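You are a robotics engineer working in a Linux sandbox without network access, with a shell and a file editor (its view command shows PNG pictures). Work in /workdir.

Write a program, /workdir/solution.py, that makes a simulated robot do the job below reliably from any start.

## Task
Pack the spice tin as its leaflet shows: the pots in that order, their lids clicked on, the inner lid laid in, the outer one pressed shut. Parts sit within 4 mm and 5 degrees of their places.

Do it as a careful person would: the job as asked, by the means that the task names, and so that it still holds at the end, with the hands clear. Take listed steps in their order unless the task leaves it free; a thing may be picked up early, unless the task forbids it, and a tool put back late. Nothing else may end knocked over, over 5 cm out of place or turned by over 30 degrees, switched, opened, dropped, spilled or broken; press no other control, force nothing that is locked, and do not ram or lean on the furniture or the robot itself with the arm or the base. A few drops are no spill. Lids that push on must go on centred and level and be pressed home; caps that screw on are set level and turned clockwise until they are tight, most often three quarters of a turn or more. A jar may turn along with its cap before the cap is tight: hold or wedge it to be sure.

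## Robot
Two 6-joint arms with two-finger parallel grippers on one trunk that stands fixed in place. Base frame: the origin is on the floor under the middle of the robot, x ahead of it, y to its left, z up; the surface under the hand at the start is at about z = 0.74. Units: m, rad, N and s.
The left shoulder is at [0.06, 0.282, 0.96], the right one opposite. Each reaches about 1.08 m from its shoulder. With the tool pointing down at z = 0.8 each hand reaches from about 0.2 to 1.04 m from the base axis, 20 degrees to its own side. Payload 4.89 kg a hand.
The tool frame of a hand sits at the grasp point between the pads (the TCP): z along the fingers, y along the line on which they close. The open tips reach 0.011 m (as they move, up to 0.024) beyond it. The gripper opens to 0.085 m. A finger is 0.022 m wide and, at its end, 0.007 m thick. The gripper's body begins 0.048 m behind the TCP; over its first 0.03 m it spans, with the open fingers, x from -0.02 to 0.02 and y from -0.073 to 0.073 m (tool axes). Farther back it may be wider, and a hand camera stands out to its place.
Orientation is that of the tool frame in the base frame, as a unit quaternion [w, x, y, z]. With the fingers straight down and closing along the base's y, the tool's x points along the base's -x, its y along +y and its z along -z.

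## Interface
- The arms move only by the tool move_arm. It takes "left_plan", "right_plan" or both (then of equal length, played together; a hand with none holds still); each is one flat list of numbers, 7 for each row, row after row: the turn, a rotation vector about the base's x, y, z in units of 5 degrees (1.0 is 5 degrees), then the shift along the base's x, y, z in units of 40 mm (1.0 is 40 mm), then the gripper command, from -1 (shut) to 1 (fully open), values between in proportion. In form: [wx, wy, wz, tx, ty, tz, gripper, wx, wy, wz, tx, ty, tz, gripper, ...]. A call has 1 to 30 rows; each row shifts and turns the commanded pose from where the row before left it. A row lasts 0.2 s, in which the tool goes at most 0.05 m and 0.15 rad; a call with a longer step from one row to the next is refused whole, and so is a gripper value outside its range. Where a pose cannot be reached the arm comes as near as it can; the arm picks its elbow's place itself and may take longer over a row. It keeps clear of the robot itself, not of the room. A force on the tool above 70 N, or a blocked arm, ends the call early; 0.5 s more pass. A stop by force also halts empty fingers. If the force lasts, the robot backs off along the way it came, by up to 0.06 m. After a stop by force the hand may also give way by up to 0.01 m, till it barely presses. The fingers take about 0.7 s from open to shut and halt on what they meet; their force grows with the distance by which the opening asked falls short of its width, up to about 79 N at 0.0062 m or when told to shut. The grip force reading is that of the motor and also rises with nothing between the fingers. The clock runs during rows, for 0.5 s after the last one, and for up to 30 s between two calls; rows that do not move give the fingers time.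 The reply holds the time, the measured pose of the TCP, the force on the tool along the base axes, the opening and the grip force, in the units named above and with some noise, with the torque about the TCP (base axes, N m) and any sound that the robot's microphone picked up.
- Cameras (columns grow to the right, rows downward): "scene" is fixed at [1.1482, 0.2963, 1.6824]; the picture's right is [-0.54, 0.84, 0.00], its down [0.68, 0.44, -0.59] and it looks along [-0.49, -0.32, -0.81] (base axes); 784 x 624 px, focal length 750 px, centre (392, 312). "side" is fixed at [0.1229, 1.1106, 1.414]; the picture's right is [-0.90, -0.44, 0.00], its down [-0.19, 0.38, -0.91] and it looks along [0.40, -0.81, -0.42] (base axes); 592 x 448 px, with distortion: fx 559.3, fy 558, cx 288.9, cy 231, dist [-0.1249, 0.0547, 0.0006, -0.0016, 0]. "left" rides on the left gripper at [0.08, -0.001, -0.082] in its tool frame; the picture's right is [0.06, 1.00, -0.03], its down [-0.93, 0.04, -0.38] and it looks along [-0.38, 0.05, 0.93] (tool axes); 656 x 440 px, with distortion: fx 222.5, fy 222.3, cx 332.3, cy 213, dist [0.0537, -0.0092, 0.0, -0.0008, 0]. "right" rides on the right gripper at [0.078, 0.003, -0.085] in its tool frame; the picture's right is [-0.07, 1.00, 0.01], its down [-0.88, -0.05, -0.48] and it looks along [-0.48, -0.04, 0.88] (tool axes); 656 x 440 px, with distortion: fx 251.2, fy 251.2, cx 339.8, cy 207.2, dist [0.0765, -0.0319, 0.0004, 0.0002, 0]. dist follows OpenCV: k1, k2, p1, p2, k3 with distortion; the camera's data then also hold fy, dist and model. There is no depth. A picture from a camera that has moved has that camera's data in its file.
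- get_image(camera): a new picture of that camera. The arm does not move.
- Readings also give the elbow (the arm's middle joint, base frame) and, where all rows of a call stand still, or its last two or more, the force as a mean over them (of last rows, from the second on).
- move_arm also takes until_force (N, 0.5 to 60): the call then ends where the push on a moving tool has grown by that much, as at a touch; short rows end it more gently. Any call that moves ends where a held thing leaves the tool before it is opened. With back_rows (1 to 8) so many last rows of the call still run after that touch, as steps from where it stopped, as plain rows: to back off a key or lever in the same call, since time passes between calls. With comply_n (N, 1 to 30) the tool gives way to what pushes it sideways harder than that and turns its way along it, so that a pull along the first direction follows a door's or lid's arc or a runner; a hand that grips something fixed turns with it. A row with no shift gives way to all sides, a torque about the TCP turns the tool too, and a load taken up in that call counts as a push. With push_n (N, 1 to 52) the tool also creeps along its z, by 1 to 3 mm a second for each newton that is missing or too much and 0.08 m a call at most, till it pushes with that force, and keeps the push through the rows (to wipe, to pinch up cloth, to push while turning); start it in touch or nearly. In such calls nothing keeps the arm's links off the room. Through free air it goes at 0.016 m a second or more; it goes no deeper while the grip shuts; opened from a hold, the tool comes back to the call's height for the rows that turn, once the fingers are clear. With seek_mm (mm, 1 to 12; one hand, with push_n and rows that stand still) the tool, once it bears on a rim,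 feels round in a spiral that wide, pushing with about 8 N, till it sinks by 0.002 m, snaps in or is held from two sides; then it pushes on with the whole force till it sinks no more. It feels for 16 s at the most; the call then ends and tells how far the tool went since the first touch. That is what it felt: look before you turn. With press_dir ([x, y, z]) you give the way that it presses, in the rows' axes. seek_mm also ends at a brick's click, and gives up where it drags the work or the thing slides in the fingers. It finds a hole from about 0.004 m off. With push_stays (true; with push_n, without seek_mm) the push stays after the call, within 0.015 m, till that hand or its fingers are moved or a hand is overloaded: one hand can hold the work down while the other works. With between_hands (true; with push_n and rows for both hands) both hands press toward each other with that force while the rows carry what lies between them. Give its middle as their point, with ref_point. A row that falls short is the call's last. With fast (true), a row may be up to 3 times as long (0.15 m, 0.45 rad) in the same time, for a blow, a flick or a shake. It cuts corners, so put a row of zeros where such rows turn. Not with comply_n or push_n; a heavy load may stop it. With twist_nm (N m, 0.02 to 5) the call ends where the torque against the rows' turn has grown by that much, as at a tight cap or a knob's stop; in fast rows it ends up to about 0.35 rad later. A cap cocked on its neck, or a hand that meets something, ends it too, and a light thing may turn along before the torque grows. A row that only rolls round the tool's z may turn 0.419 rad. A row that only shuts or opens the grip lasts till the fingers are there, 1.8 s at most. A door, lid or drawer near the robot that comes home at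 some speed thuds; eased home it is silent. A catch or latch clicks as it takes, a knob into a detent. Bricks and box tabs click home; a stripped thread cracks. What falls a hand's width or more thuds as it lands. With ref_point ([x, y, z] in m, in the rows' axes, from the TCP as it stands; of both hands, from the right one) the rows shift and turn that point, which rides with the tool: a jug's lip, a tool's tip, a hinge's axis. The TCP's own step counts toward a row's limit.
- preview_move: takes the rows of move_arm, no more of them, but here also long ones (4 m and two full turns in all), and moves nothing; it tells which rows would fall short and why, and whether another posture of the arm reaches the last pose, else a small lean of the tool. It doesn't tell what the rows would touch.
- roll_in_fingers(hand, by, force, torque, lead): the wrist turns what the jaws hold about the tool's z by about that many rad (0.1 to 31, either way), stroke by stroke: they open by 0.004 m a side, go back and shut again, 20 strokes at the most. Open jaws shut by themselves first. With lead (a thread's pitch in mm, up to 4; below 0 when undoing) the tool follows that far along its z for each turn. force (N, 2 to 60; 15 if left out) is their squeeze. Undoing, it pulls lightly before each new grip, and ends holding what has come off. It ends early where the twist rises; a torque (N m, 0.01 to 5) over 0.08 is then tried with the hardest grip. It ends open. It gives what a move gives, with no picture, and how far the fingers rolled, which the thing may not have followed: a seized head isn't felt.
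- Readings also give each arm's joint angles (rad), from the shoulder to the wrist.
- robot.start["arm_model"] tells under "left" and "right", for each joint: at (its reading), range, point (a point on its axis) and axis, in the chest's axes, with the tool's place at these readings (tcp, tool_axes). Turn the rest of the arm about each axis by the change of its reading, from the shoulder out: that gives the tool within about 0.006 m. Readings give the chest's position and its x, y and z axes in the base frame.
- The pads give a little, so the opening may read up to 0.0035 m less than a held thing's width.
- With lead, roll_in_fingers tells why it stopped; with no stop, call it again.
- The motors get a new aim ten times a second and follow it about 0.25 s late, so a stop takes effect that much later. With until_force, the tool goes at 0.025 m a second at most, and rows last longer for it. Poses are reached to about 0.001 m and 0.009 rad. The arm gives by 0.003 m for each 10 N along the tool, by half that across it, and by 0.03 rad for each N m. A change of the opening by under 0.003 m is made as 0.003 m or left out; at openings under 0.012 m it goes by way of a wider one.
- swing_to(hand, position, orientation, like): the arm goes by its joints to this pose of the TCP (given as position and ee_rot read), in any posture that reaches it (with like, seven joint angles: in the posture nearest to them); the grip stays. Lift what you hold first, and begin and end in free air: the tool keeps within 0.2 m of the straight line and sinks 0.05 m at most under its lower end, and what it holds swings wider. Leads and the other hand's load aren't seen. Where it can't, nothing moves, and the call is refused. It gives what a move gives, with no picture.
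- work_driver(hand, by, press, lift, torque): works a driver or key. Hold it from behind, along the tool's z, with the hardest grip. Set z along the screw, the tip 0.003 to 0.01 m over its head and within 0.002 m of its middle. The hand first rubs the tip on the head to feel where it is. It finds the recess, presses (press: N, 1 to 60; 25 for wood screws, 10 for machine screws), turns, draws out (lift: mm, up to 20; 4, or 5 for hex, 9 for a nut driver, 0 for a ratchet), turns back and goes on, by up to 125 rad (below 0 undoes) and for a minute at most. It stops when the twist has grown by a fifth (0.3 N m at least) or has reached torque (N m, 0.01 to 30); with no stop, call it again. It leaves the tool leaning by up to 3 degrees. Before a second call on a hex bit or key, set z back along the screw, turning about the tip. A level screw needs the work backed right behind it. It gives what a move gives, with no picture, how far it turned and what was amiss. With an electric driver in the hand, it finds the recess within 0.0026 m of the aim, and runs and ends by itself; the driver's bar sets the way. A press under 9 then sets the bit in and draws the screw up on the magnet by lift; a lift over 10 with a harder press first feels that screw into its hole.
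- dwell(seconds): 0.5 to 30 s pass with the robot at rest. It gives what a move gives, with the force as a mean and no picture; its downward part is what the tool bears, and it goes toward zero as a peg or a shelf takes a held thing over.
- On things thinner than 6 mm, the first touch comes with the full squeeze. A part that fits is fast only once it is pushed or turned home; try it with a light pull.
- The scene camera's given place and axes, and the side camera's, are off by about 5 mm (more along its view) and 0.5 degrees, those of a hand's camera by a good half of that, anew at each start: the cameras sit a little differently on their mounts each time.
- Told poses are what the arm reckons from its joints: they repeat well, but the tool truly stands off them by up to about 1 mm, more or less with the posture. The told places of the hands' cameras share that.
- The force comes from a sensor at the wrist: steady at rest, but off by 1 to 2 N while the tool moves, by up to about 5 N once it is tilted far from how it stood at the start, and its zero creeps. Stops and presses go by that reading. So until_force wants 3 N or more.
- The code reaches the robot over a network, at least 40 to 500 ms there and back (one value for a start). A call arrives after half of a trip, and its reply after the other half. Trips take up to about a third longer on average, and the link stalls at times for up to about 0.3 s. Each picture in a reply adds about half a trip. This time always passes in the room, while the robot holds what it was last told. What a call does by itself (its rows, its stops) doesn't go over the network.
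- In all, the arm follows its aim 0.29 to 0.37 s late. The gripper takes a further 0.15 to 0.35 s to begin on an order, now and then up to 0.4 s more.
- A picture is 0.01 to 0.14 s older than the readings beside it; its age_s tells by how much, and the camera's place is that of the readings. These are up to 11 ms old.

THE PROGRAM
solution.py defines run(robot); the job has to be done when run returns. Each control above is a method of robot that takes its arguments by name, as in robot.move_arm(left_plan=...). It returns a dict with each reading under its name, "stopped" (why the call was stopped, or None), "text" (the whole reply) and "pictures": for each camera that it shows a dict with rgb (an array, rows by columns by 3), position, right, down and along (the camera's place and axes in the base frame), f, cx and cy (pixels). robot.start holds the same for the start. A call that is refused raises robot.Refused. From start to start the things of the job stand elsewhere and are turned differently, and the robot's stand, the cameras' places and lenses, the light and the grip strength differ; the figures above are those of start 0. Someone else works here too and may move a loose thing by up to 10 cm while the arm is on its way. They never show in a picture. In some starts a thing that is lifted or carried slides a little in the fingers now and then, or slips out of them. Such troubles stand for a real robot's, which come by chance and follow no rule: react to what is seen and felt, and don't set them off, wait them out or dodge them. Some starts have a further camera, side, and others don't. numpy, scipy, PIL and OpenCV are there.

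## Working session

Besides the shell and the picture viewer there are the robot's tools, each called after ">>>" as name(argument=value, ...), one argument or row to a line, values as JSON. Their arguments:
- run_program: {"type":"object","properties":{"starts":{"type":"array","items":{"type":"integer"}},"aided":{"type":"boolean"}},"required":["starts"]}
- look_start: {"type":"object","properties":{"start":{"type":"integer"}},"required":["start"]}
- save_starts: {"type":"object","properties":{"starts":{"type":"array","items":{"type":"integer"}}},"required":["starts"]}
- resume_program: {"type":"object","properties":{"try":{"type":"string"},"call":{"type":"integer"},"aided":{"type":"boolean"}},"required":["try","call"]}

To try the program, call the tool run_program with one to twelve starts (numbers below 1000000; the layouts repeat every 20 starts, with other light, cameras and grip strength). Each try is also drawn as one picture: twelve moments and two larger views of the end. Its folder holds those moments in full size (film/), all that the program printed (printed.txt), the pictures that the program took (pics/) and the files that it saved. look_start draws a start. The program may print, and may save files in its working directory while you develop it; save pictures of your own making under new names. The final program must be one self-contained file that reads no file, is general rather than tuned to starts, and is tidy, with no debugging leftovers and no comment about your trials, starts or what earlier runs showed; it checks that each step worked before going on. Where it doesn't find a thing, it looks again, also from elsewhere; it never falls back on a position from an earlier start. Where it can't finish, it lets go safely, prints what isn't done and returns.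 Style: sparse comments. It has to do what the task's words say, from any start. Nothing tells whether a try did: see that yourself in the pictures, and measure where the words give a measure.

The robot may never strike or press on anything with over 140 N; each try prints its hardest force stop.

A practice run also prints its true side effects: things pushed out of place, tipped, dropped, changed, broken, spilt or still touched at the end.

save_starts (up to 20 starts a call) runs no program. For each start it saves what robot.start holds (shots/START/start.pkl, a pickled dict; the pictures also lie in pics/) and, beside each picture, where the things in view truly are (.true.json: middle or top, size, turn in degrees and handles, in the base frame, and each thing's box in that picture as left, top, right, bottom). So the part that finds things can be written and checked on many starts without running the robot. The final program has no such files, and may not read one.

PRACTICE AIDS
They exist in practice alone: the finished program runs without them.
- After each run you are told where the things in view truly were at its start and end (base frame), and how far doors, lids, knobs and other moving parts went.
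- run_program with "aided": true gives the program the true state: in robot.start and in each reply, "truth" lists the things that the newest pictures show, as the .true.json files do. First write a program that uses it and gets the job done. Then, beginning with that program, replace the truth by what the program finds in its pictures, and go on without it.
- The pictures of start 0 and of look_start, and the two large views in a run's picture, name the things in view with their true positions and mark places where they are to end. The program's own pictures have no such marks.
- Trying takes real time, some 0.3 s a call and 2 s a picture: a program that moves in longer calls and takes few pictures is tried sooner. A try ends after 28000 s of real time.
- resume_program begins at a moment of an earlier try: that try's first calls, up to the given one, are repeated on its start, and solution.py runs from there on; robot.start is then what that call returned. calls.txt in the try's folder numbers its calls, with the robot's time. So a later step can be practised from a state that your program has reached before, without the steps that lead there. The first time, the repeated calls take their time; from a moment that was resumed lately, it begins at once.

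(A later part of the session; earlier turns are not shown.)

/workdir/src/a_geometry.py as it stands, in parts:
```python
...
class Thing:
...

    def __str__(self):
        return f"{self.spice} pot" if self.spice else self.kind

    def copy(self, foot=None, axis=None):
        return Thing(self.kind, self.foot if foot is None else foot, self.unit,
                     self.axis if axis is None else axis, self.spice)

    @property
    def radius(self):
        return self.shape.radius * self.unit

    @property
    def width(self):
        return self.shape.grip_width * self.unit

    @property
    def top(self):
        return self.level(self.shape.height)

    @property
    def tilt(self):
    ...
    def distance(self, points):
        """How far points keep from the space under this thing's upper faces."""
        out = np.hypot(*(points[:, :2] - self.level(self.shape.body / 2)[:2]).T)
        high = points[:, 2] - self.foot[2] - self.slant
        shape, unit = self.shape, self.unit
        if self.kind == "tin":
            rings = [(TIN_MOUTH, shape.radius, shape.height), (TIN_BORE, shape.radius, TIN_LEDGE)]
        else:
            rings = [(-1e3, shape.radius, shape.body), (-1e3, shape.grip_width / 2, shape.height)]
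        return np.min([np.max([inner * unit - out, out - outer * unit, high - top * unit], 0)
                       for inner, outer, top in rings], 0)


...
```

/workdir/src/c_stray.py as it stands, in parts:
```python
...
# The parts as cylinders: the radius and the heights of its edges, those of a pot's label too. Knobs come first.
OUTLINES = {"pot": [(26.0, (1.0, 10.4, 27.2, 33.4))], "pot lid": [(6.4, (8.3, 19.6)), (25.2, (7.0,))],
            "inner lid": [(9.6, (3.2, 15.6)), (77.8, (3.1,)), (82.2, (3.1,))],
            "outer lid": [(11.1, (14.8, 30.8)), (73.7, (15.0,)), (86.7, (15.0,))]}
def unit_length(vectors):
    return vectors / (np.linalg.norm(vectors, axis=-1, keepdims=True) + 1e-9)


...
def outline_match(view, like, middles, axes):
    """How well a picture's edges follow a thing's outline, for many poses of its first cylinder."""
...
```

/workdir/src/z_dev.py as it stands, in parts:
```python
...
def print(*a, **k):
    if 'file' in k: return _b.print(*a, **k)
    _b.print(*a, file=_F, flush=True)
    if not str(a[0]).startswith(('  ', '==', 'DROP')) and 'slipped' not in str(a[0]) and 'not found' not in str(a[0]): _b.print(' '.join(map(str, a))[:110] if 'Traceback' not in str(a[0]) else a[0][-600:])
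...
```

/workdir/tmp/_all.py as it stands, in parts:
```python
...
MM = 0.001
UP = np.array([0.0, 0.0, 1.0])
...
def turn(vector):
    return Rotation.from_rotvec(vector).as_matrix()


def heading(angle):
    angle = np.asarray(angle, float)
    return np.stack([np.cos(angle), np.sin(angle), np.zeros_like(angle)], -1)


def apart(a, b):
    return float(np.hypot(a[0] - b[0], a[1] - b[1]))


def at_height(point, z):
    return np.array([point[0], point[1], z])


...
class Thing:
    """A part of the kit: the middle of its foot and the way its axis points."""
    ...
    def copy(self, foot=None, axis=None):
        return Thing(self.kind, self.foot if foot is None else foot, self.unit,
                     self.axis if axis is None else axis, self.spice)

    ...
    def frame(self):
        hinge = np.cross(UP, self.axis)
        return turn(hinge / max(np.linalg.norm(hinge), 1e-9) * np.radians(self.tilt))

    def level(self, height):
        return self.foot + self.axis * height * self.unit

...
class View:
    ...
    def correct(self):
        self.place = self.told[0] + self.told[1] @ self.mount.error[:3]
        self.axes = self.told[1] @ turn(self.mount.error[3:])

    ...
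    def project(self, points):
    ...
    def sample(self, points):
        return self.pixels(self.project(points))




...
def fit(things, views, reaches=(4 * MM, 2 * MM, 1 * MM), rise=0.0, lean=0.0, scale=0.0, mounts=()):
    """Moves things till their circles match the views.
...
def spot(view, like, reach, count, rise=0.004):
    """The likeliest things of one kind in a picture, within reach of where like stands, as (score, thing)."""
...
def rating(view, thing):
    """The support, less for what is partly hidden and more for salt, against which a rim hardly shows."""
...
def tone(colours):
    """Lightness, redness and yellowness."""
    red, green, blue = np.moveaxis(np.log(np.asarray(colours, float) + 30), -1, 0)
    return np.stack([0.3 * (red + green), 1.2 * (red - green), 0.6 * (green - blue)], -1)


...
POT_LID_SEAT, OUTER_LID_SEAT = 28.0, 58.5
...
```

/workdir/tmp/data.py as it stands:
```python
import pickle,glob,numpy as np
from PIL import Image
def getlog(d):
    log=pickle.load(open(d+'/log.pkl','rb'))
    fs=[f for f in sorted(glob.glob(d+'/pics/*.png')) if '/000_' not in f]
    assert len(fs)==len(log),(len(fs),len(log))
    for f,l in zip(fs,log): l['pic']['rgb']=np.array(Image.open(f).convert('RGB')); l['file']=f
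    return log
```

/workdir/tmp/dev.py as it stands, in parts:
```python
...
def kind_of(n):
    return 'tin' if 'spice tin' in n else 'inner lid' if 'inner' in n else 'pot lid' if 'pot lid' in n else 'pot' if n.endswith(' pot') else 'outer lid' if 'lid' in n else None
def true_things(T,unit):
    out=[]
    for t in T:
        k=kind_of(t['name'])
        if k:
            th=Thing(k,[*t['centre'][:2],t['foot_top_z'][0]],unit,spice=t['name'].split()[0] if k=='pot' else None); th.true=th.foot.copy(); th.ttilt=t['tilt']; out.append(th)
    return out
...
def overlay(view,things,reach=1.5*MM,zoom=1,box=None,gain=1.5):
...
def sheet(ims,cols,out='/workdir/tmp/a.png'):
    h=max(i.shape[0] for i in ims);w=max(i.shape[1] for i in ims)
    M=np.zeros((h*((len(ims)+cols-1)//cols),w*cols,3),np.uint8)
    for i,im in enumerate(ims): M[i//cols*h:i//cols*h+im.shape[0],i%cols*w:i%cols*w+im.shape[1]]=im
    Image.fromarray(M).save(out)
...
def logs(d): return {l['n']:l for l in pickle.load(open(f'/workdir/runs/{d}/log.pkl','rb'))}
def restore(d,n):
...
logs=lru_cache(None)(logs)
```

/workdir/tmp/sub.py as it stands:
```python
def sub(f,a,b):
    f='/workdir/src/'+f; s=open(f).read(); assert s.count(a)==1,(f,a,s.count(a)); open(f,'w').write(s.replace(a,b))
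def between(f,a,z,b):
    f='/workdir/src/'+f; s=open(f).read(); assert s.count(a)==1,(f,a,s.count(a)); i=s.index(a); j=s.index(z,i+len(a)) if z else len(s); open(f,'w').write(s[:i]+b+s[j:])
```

```bash
cd /workdir && sed -i 's/(26.0, (1.0, 10.4, 27.2, 33.4))/(25.3, (1.6, 11.2, 27.5, 33.4))/' src/c_stray.py && cat >> src/c_stray.py <<'E'


def core(thing):
    """The middle of a pot, or of a lid's knob."""
    if thing.kind == "capped pot":
        return thing.level(POT_LID_SEAT + np.mean(OUTLINES["pot lid"][0][1]))
    return thing.level(np.mean(OUTLINES[thing.kind][0][1]))


def hunt(views, like, reach, floor, known):
    """The likeliest pose of a thing that lies anyhow within reach of like and is none of the known ones."""
    rng, is_pot = np.random.default_rng(0), like.kind == "pot"

    def rate(middles, axes):
        scores = np.mean([outline_match(view, like, middles, axes) for view in views], 0)
        rays = unit_length(middles - views[0].place)
        for other in known:
            if other.kind != "tin" and (other.kind == "pot") == is_pot:
                offsets = core(other) - middles
                offsets -= rays * np.sum(offsets * rays, 1, keepdims=True) * (0.1 if is_pot else 0.8)
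                scores *= np.linalg.norm(offsets, axis=1) > like.width / 2
        return scores * (middles[:, 2] > floor) * (middles[:, 2] < floor + 0.12)

    def guesses(count):
        tilts = rng.uniform(0, 0.8, (count, 1))
        heights = rng.uniform(0.01, 0.08 if "pot" in like.kind else 0.11, (count, 1))
        if is_pot:
            tilts[count // 4:], heights[count // 2:], tilts[-count // 20:] = np.pi / 2, 27 * like.unit, np.pi
        spread = reach * np.sqrt(rng.random((count, 1))) * heading(rng.uniform(0, 2 * np.pi, count))
        middles = at_height(core(like), floor) + spread + UP * heights
        axes = UP * np.cos(tilts) + heading(rng.uniform(0, 2 * np.pi, count)) * np.sin(tilts)
        best = np.argsort(-rate(middles, axes))[:12]
        return middles[best], axes[best]

    middles, axes = np.hstack([guesses(int(min(150000 * reach, 30000))) for _ in range(10)])
    for spread in np.geomspace(1.0, 0.1, 20):
        jolts = spread * rng.normal(size=(50, len(middles), 7)) * (rng.random((50, len(middles), 7)) < 0.5)
        jolts[0] = 0
        middles = middles + 0.004 * jolts[..., :3] + 0.015 * jolts[..., 6:] * unit_length(middles - views[0].place)
        axes = unit_length(axes + 0.25 * jolts[..., 3:6])
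        axes[-5:] *= -1 if is_pot else 1
        scores = rate(middles.reshape(-1, 3), axes.reshape(-1, 3)).reshape(50, -1)
        kept = np.argsort(-scores.max(0))[:int(0.9 * scores.shape[1])]
        middles, axes = middles[scores.argmax(0)[kept], kept], axes[scores.argmax(0)[kept], kept]
    thing = like.copy(axis=axes[0])
    thing.foot, thing.score = thing.foot + middles[0] - core(thing), scores.max()
    return thing
E
cat > tmp/t7.py <<'E'
exec(open('/workdir/tmp/dev.py').read())
import re
from multiprocessing import Pool
cv2.setNumThreads(1)
def draw(v,t,size=200):
    im=overlay(v,[],gain=1.2)
    for r,hs in OUTLINES[t.kind]:
        for h in hs:
            for p in v.project(t.level(h)+heading(np.linspace(0,6.28,24))@t.frame.T*r*t.unit): cv2.circle(im,tuple(p.round().astype(int)),0,(255,0,255) if h==hs[-1] else (255,255,0),-1)
    c=v.project(core(t)[None])[0]; z=2 if 'pot' in t.kind else 0.9
    return cv2.warpAffine(im,np.array([[z,0,size/2-c[0]*z],[0,z,size/2-c[1]*z]]),(size,size))
def job(d):
    m=re.findall(r'DROP (\d+) (\w+ \w+)',open(f'runs/{d}/dev.txt').read())[-1]
    ks=[k for k in logs(d) if k>int(m[0])][:3]; kind=kind_of(m[1])
    t=[x for k in ks for x in logs(d)[k]['truth'] if x['name'].startswith(m[1].split()[0])]
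    P=restore(d,ks[0])[0]; out=d[2:]+' '+m[1]; ims=[]
    for k in ks:
        _,h,v,T=restore(d,k); ray=v.axes@[0,-0.3,1]; c=v.place+ray*(P.mat+0.03-v.place[2])/ray[2]
        t0=time.time(); x=hunt([v],Thing(kind,c,P.unit),0.18,P.mat,P.things); dt=time.time()-t0
        y=hunt([v],Thing(kind,c,P.unit),0.18,P.mat,P.things+[x])
        out+=' | %.2f tilt %3.0f %s next %.2f'%(x.score,x.tilt,'e%.0f'%(np.linalg.norm(x.level(16.7)-t[0]['centre'])*1e3) if t else '',y.score); ims+=[draw(v,x),draw(v,y)]
    return out+' %.1fs'%dt,ims
R=Pool(2).map(job,[f'016_start{s}' for s in (0,1,2,3,5,6,7,8)]+[f'017_start{s}' for s in (0,7,8)],1)
for o,_ in R: print(o)
sheet([i for _,x in R for i in x[::2]],6); sheet([i for _,x in R for i in x[1::2]],6,'/workdir/tmp/b.png')
E
OMP_NUM_THREADS=1 python tmp/t7.py
```

```text
6_start0 brown pot | 0.71 tilt  11 e22 next 0.65 | 0.72 tilt   9 e20 next 0.65 | 0.68 tilt  16 e14 next 0.58 2.9s
6_start1 red pot | 0.62 tilt  42 e226 next 0.60 | 0.60 tilt  91 e4 next 0.65 | 0.58 tilt 141 e217 next 0.66 3.0s
6_start2 orange pot | 0.59 tilt 125 e189 next 0.57 | 0.58 tilt   8 e115 next 0.59 | 0.58 tilt  45 e151 next 0.68 2.9s
6_start3 brown pot | 0.59 tilt 148 e184 next 0.55 | 0.58 tilt 140 e168 next 0.58 | 0.52 tilt  41 e247 next 0.52 3.1s
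6_start5 black pot | 0.58 tilt  89 e4 next 0.56 | 0.55 tilt 173 e171 next 0.53 | 0.53 tilt  34 e117 next 0.53 2.9s
6_start6 green pot | 0.66 tilt  35 e127 next 0.58 | 0.57 tilt  35 e154 next 0.61 | 0.57 tilt 138 e126 next 0.66 3.0s
6_start7 orange pot | 0.59 tilt 141 e210 next 0.58 | 0.58 tilt  44 e220 next 0.57 | 0.54 tilt 139 e239 next 0.51 2.9s
6_start8 brown pot | 0.62 tilt  12 e56 next 0.61 | 0.61 tilt  11 e56 next 0.60 | 0.56 tilt 143 e156 next 0.54 2.8s
7_start0 pot lid | 0.57 tilt  59  next 0.55 | 0.59 tilt  58  next 0.57 | 0.56 tilt  55  next 0.55 2.4s
7_start7 outer lid | 0.51 tilt  10  next 0.31 | 0.58 tilt  56  next 0.51 | 0.53 tilt  10  next 0.39 4.6s
7_start8 outer lid | 0.48 tilt  30  next 0.28 | 0.47 tilt  30  next 0.43 | 0.49 tilt  51  next 0.45 4.8s
```

View /workdir/tmp/a.png

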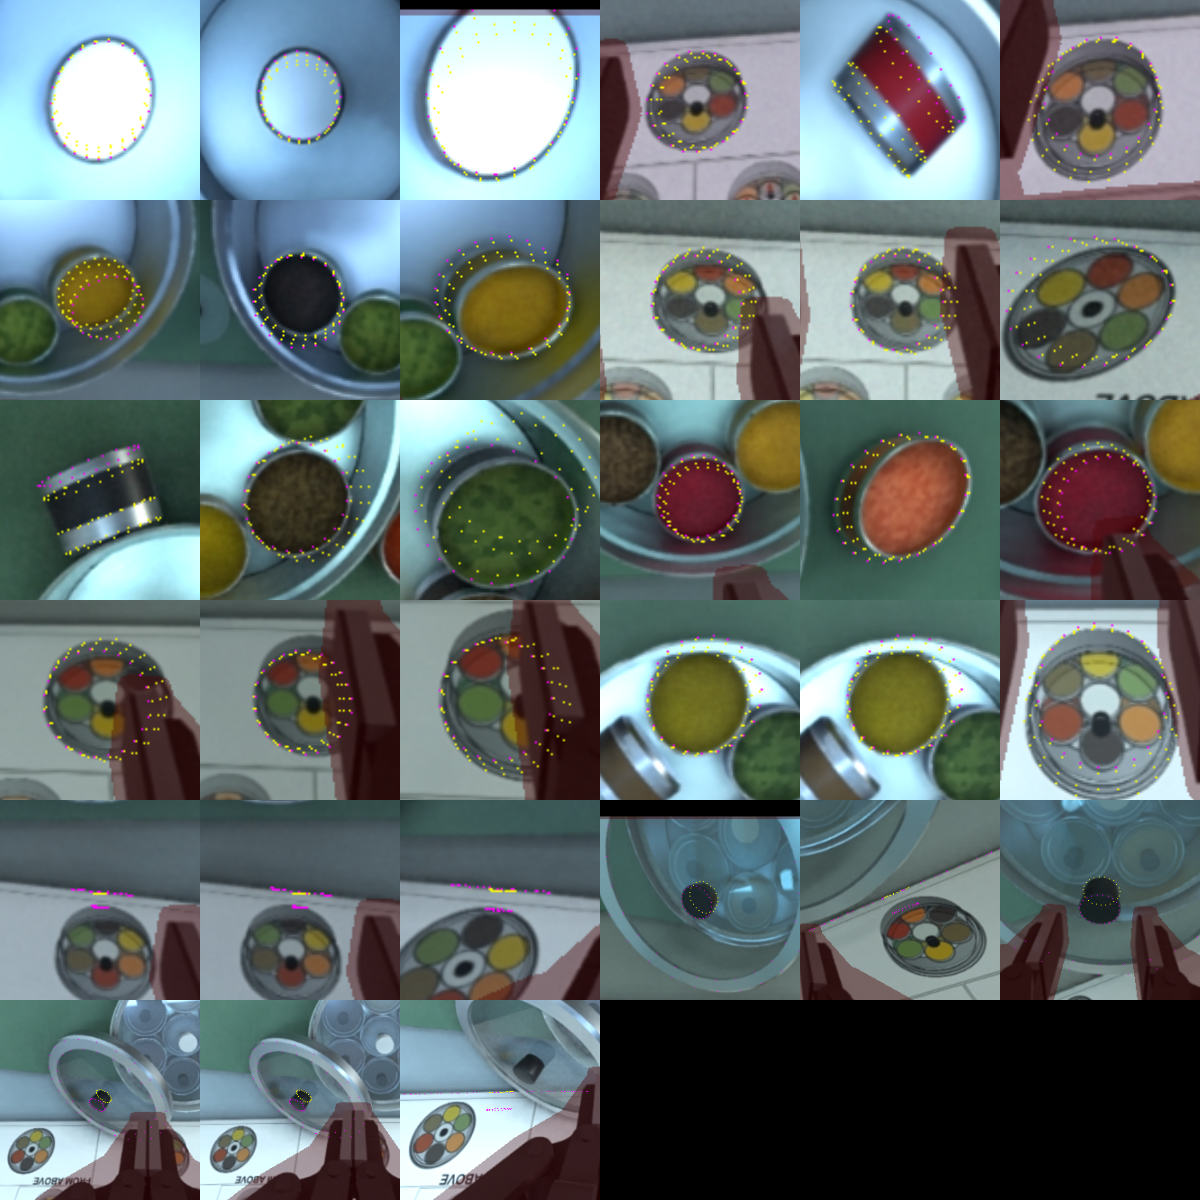

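```bash
cd /workdir && cat > tmp/t8.py <<'E'
exec(open('/workdir/tmp/dev.py').read())
import re
# label tones
for s,az in ((1,128),(3,176),(5,204),(6,86),(8,308),(2,224)):
    d=f'016_start{s}'; m=re.findall(r'DROP (\d+) (\w+)',open(f'runs/{d}/dev.txt').read())[-1]
    L=logs(d); ks=list(L)[6:14]; P=restore(d,list(L)[16])[0]
    pots=[p for p in true_things(L[list(L)[1]]['truth']+L[list(L)[4]]['truth'],P.unit) if p.kind=='pot']
    out={}
    for k in ks:
        _,h,v,T=restore(d,k); v.mount=[x for x in P.hands if x.side==h.side][0].mount; v.correct()
        for p in pots:
            if 0.1<apart(p.foot,v.place)<0.2:
                a=np.arctan2(*(v.place-p.foot)[1::-1]); c,seen=v.sample(p.level(19.5)+p.radius*heading(a+np.linspace(-.6,.6,7)))
                if seen.all(): out.setdefault(p.spice,[]).append(tone(np.median(c,0)))
    if s in(1,5): print(s,' '.join('%s %s/%s'%(k[:3],np.median(x,0),P.tones[k]) for k,x in out.items()))
    ks=[k for k in L if k>int(m[0])][:24]
    c=np.array([x for k in ks for x in L[k]['truth'] if x['name'].startswith(m[1])][-1]['centre']); o=[]
    for k in ks:
        _,h,v,T=restore(d,k)
        if v.sample(c+0.035*heading(np.arange(8)))[1].all() and apart(v.place,c)<0.12:
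            a=np.array([-1,0,1.])[:,None]; o.append(tone(v.sample(c+heading(np.radians(az))*0.003+26*P.unit*(UP*np.cos(a)+np.sin(a)*heading(np.radians(az+90))))[0]))
    print('  lying',m[1],*np.median(o,0),'spice',P.tones[m[1]])
for d in ('017_start7','017_start8'):
    m=re.findall(r'DROP (\d+) (\w+ \w+)',open(f'runs/{d}/dev.txt').read())[-1]
    for k in [k for k in logs(d) if k>int(m[0])][:4]:
        P,h,v,T=restore(d,k); like=Thing('outer lid',P.tin.level(50),P.unit); t0=time.time(); R=[]
        for s0,th in spot(v,like,0.2,3,rise=0.0):
            for axis in [UP]+[turn(0.45*heading(a))@UP for a in np.arange(8)*np.pi/4]:
                x=th.copy(axis=axis); x.foot+=th.top-x.top
                fit([x],[v],np.array([14,10,8,6,4,3,2,1])*MM,rise=0.02,lean=0.3); R.append((rating(v,x),x))
        R.sort(key=lambda r:-r[0]); print(d,k,'%.1fs'%(time.time()-t0),*['%.2f %s %.0f |'%(s,(x.foot-P.tin.foot)*1e3,x.tilt) for s,x in R[:3]])
E
python tmp/t8.py
```

```text
1 bla [ 2.23 -0.17  0.02]/[ 2.45  0.08 -0.05] bro [2.41 0.13 0.07]/[2.65 0.21 0.11] yel [2.71 0.1  0.52]/[3.   0.25 0.63] whi [ 2.75 -0.18 -0.02]/[ 3.07 -0.09 -0.06] red [ 2.54  0.8  -0.02]/[ 2.65  0.95 -0.04] gre [ 2.39 -0.67  0.21]/[ 2.78 -0.24  0.27]
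  lying red [ 2.57  0.63 -0.1 ] [ 2.77  0.81 -0.1 ] [ 2.51  0.67 -0.07] spice [ 2.65  0.95 -0.04]
  lying brown [2.59 0.15 0.04] [2.68 0.03 0.01] [2.55 0.01 0.02] spice [2.69 0.08 0.11]
5 bro [2.47 0.02 0.09]/[2.7  0.09 0.15] red [ 2.91 -0.29 -0.06]/[2.71 0.77 0.12] gre [ 2.38 -0.52  0.1 ]/[ 2.81 -0.28  0.28] yel [ 2.66 -0.05  0.42]/[3.03 0.1  0.7 ] whi [ 2.63 -0.12 -0.  ]/[ 3.1  -0.1  -0.01] ora [2.6  0.32 0.32]/[2.92 0.48 0.37] bla [ 2.19 -0.15  0.02]/[ 2.47  0.01 -0.01]
  lying black [ 2.54 -0.06  0.  ] [ 2.48 -0.12 -0.04] [ 2.5  -0.15  0.01] spice [ 2.47  0.01 -0.01]
  lying green [ 2.57 -0.64  0.25] [ 2.75 -0.69  0.22] [ 2.41 -0.4   0.08] spice [ 2.88 -0.26  0.31]
  lying brown [ 2.49 -0.01  0.  ] [2.82 0.04 0.04] [2.7  0.08 0.07] spice [2.73 0.12 0.08]
  lying orange [2.98 0.71 0.4 ] [2.93 0.59 0.23] [2.76 0.42 0.21] spice [2.93 0.63 0.19]
017_start7 457 0.6s 0.62 [ 47.79 -36.08  69.17] 10 | 0.61 [ 47.78 -36.08  69.14] 10 | 0.61 [ 47.8  -36.07  69.19] 10 |
017_start7 459 0.7s 0.62 [ 48.72 -36.38  68.8 ] 11 | 0.59 [ 48.6  -36.28  68.8 ] 11 | 0.58 [ 48.76 -36.39  68.81] 11 |
017_start7 461 0.6s 0.65 [ 47.83 -35.63  69.13] 10 | 0.64 [ 47.83 -35.63  69.13] 10 | 0.62 [ 47.83 -35.63  69.12] 10 |
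017_start7 463 0.6s 0.64 [ 48.06 -36.34  69.13] 10 | 0.63 [ 48.06 -36.35  69.12] 10 | 0.60 [ 48.11 -36.33  69.11] 10 |
017_start8 488 0.6s 0.37 [  71.35 -100.13   41.98] 29 | 0.21 [  70.89 -101.32   36.12] 29 | 0.20 [  89.26 -112.7    27.68] 12 |
017_start8 490 0.6s 0.45 [ 68.8  -97.71  44.14] 29 | 0.32 [ 67.36 -97.24  44.54] 29 | 0.28 [17.99 31.28 53.39] 33 |
017_start8 492 0.6s 0.28 [ 69.05 -97.4   42.01] 29 | 0.22 [  85.18 -116.75   41.52] 30 | 0.21 [  84.34 -115.28   43.17] 29 |
017_start8 494 0.6s 0.27 [ 71.03 -98.9   35.88] 22 | 0.22 [ 29.74 -49.44  46.4 ] 42 | 0.22 [ 34.42 -34.75  33.15] 14 |
```

```bash
cd /workdir && cat > src/c_stray.py <<'E'


# ---------------------------------------------------------------- finding a pot that has fallen over

# Heights on a pot's wall: the foot, the label's two edges and the rim, and then some where it is plain.
WALL_MARKS = np.array([1.6, 11.2, 27.5, 33.4, 6.4, 16.5, 22.0])


def unit_length(vectors):
    return vectors / (np.linalg.norm(vectors, axis=-1, keepdims=True) + 1e-9)


def wall_cues(view, spice):
    """For each pixel the way that an edge runs, as a vector at twice its angle, and how unlike the spice it is."""
    down, right = np.gradient(np.log(view.rgb + 25), axis=(0, 1))
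    edges = np.mean((down - 1j * right) ** 2, -1)
    edges *= view.clear / (np.abs(edges) + 0.04 * np.abs(edges) ** 0.5 + 1e-9)
    unlike = np.clip(np.linalg.norm(tone(view.rgb) - spice, axis=-1) - 0.25, 0, 0.5)
    return cv2.GaussianBlur(np.dstack([edges.real, edges.imag, unlike]).astype(np.float32), (0, 0), 0.8)


def wall_match(view, cues, unit, middles, axes):
    """How well a picture shows the near side of a pot's wall, for many poses at once."""
    eye = view.place - middles
    near = unit_length(eye - axes * np.sum(eye * axes, 1, keepdims=True))
    wall = unit * (25.3 * heading(np.linspace(-1.45, 1.45, 11)) + (WALL_MARKS - 16.7)[:, None, None] * UP)
    pixels = view.project(middles[:, None] + wall.reshape(-1, 3) @ np.stack([near, np.cross(axes, near), axes], 1))
    cues = cv2.remap(cues, pixels.astype(np.float32), None, cv2.INTER_LINEAR).reshape(-1, 7, 11, 3)
    pixels = pixels.reshape(-1, 7, 11, 2)

    def agreement(cues, runs):
        x, y = np.moveaxis(unit_length(runs), -1, 0)
        return cues[..., 0] * (x * x - y * y) + cues[..., 1] * 2 * x * y

    arcs = agreement(cues[:, :, 1:-1], pixels[:, :, 2:] - pixels[:, :, :-2]).mean(2)
    flanks = agreement(cues[:, 4:, ::10], pixels[:, 3:4, ::10] - pixels[:, :1, ::10]).mean(1)
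    edges = np.maximum(np.hstack([arcs[:, :4], flanks]) + 0.1, 0.02)
    return np.prod(edges, 1) ** (1 / 6) - 0.6 * np.maximum(arcs[:, 4:], 0).mean(1) - 0.4 * cues[:, 5:, 2:-2, 2].mean((1, 2))


def spot_fallen(views, like, spice, reach, allowed):
    """The likeliest pose of a pot that lies anyhow within reach of like; allowed tells where its middle may be."""
    rng, cues = np.random.default_rng(0), [wall_cues(view, spice) for view in views]

    def rate(middles, axes):
        return np.mean([wall_match(*seen, like.unit, middles, axes) for seen in zip(views, cues)], 0) - ~allowed(middles)

    def guesses(count, doubt):
        spread = reach * np.sqrt(rng.random((count, 1))) * heading(rng.uniform(0, 2 * np.pi, count))
        middles = like.middle + spread + UP * doubt * rng.uniform(-0.01, 0.04, (count, 1))
        axes = unit_length(heading(rng.uniform(0, 2 * np.pi, count)) + UP * doubt * rng.standard_cauchy((count, 1)))
        best = np.argsort(-rate(middles, axes))[:12]
        return middles[best], axes[best]

    middles, axes = np.hstack([guesses(int(150000 * reach), doubt) for doubt in (0, 1) * 6])
    for spread in np.geomspace(1.0, 0.1, 20):
        jolts = spread * rng.normal(size=(50, len(middles), 7)) * (rng.random((50, len(middles), 7)) < 0.5)
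        jolts[0] = 0
        middles = middles + 0.004 * jolts[..., :3] + 0.015 * jolts[..., 6:] * unit_length(middles - views[0].place)
        axes = unit_length(axes + 0.25 * jolts[..., 3:6])
        middles[-5:], axes[-5:] = middles[-5:] + 5 * like.unit * axes[-5:], -axes[-5:]
        scores = rate(middles.reshape(-1, 3), axes.reshape(-1, 3)).reshape(50, -1)
        kept = np.argsort(-scores.max(0))[:int(0.9 * scores.shape[1])]
        middles, axes = middles[scores.argmax(0)[kept], kept], axes[scores.argmax(0)[kept], kept]
    return scores.max(), like.copy(middles[0] - 16.7 * like.unit * axes[0], axes[0])
E
cat > tmp/e1.py <<'E'
exec(open('/workdir/tmp/sub.py').read())
sub('a_geometry.py','''    @property
    def top(self):''','''    @property
    def middle(self):
        return self.level(self.shape.body / 2)

    @property
    def top(self):''')
sub('a_geometry.py','self.level(self.shape.body / 2)[:2])','self.middle[:2])')
E
python tmp/e1.py
cat > tmp/t7.py <<'E'
exec(open('/workdir/tmp/dev.py').read())
import re
from multiprocessing import Pool
cv2.setNumThreads(1)
def job(d):
    m=re.findall(r'DROP (\d+) (\w+)',open(f'runs/{d}/dev.txt').read())[-1]
    ks=[k for k in logs(d) if k>int(m[0])][:6]
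    t=np.array([x for k in ks for x in logs(d)[k]['truth'] if x['name'].startswith(m[1])][0]['centre'])
    P=restore(d,ks[0])[0]; out=d[9:]+' '+m[1][:3]
    def allowed(M,more=[]):
        return (P.leaflet.distance(M)>0.01)&(abs(M[:,2]-P.mat-0.04)<0.035)&np.all([np.linalg.norm(M-o.middle,axis=1)>1.2*o.radius for o in P.things+more if o.kind=='pot'],0)
    for k in ks:
        _,h,v,T=restore(d,k); ray=v.axes@[0,-0.3,1]; c=v.place+ray*(P.mat+0.01-v.place[2])/ray[2]
        like=Thing('pot',c,P.unit)
        t0=time.time(); s,x=spot_fallen([v],like,P.tones[m[1]],0.18,allowed); dt=time.time()-t0
        e=np.linalg.norm(x.middle-t)*1e3; vis=v.sample(t+0.025*heading(np.arange(8)))[1].mean()
        out+=' | %.2f t%.0f a%.0f e%.0f v%.1f'%(s,x.tilt,np.degrees(np.arctan2(*x.axis[1::-1]))%360,e,vis)
    return out+' %.1fs'%dt
for o in Pool(2).map(job,[f'016_start{s}' for s in (0,1,2,3,5,6,7,8)],1): print(o)
E
OMP_NUM_THREADS=1 python tmp/t7.py
```

```text
0 bro | 0.46 t169 a75 e151 v1.0 | 0.40 t177 a99 e152 v1.0 | 0.43 t18 a236 e148 v0.9 | 0.42 t11 a190 e147 v1.0 | 0.40 t58 a230 e156 v0.4 | 0.41 t173 a93 e160 v1.0 3.6s
1 red | 0.78 t90 a129 e2 v1.0 | 0.78 t89 a130 e9 v1.0 | 0.41 t89 a130 e9 v0.6 | 0.52 t87 a129 e9 v0.9 | 0.63 t97 a127 e25 v1.0 | 0.76 t90 a129 e7 v1.0 3.5s
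2 ora | 0.76 t89 a224 e3 v1.0 | 0.65 t91 a224 e0 v1.0 | 0.76 t89 a225 e5 v1.0 | 0.34 t82 a225 e27 v0.6 | 0.73 t94 a225 e2 v1.0 | 0.34 t88 a227 e24 v0.6 3.7s
3 bro | 0.69 t88 a177 e7 v0.9 | 0.76 t90 a177 e1 v1.0 | 0.38 t159 a5 e222 v0.6 | 0.77 t89 a177 e2 v1.0 | 0.58 t91 a179 e7 v1.0 | 0.73 t90 a177 e1 v1.0 3.7s
5 bla | 0.74 t90 a204 e2 v1.0 | 0.44 t141 a126 e177 v0.6 | 0.70 t91 a204 e2 v1.0 | 0.40 t36 a174 e140 v0.0 | 0.70 t94 a204 e8 v1.0 | 0.41 t143 a131 e178 v0.0 3.4s
6 gre | 0.61 t90 a87 e1 v1.0 | 0.64 t91 a87 e4 v1.0 | 0.62 t91 a86 e1 v1.0 | 0.40 t90 a87 e5 v0.8 | 0.38 t20 a186 e132 v1.0 | 0.41 t31 a185 e101 v0.6 3.3s
7 ora | 0.39 t90 a319 e7 v0.6 | 0.77 t89 a319 e9 v1.0 | 0.27 t35 a27 e54 v0.4 | 0.74 t89 a318 e6 v1.0 | 0.58 t84 a319 e31 v1.0 | 0.78 t89 a319 e5 v1.0 3.5s
8 bro | 0.67 t88 a308 e7 v1.0 | 0.67 t89 a307 e9 v1.0 | 0.70 t88 a308 e4 v1.0 | 0.68 t90 a307 e6 v1.0 | 0.41 t87 a313 e2 v1.0 | 0.64 t89 a309 e7 v1.0 3.2s
```

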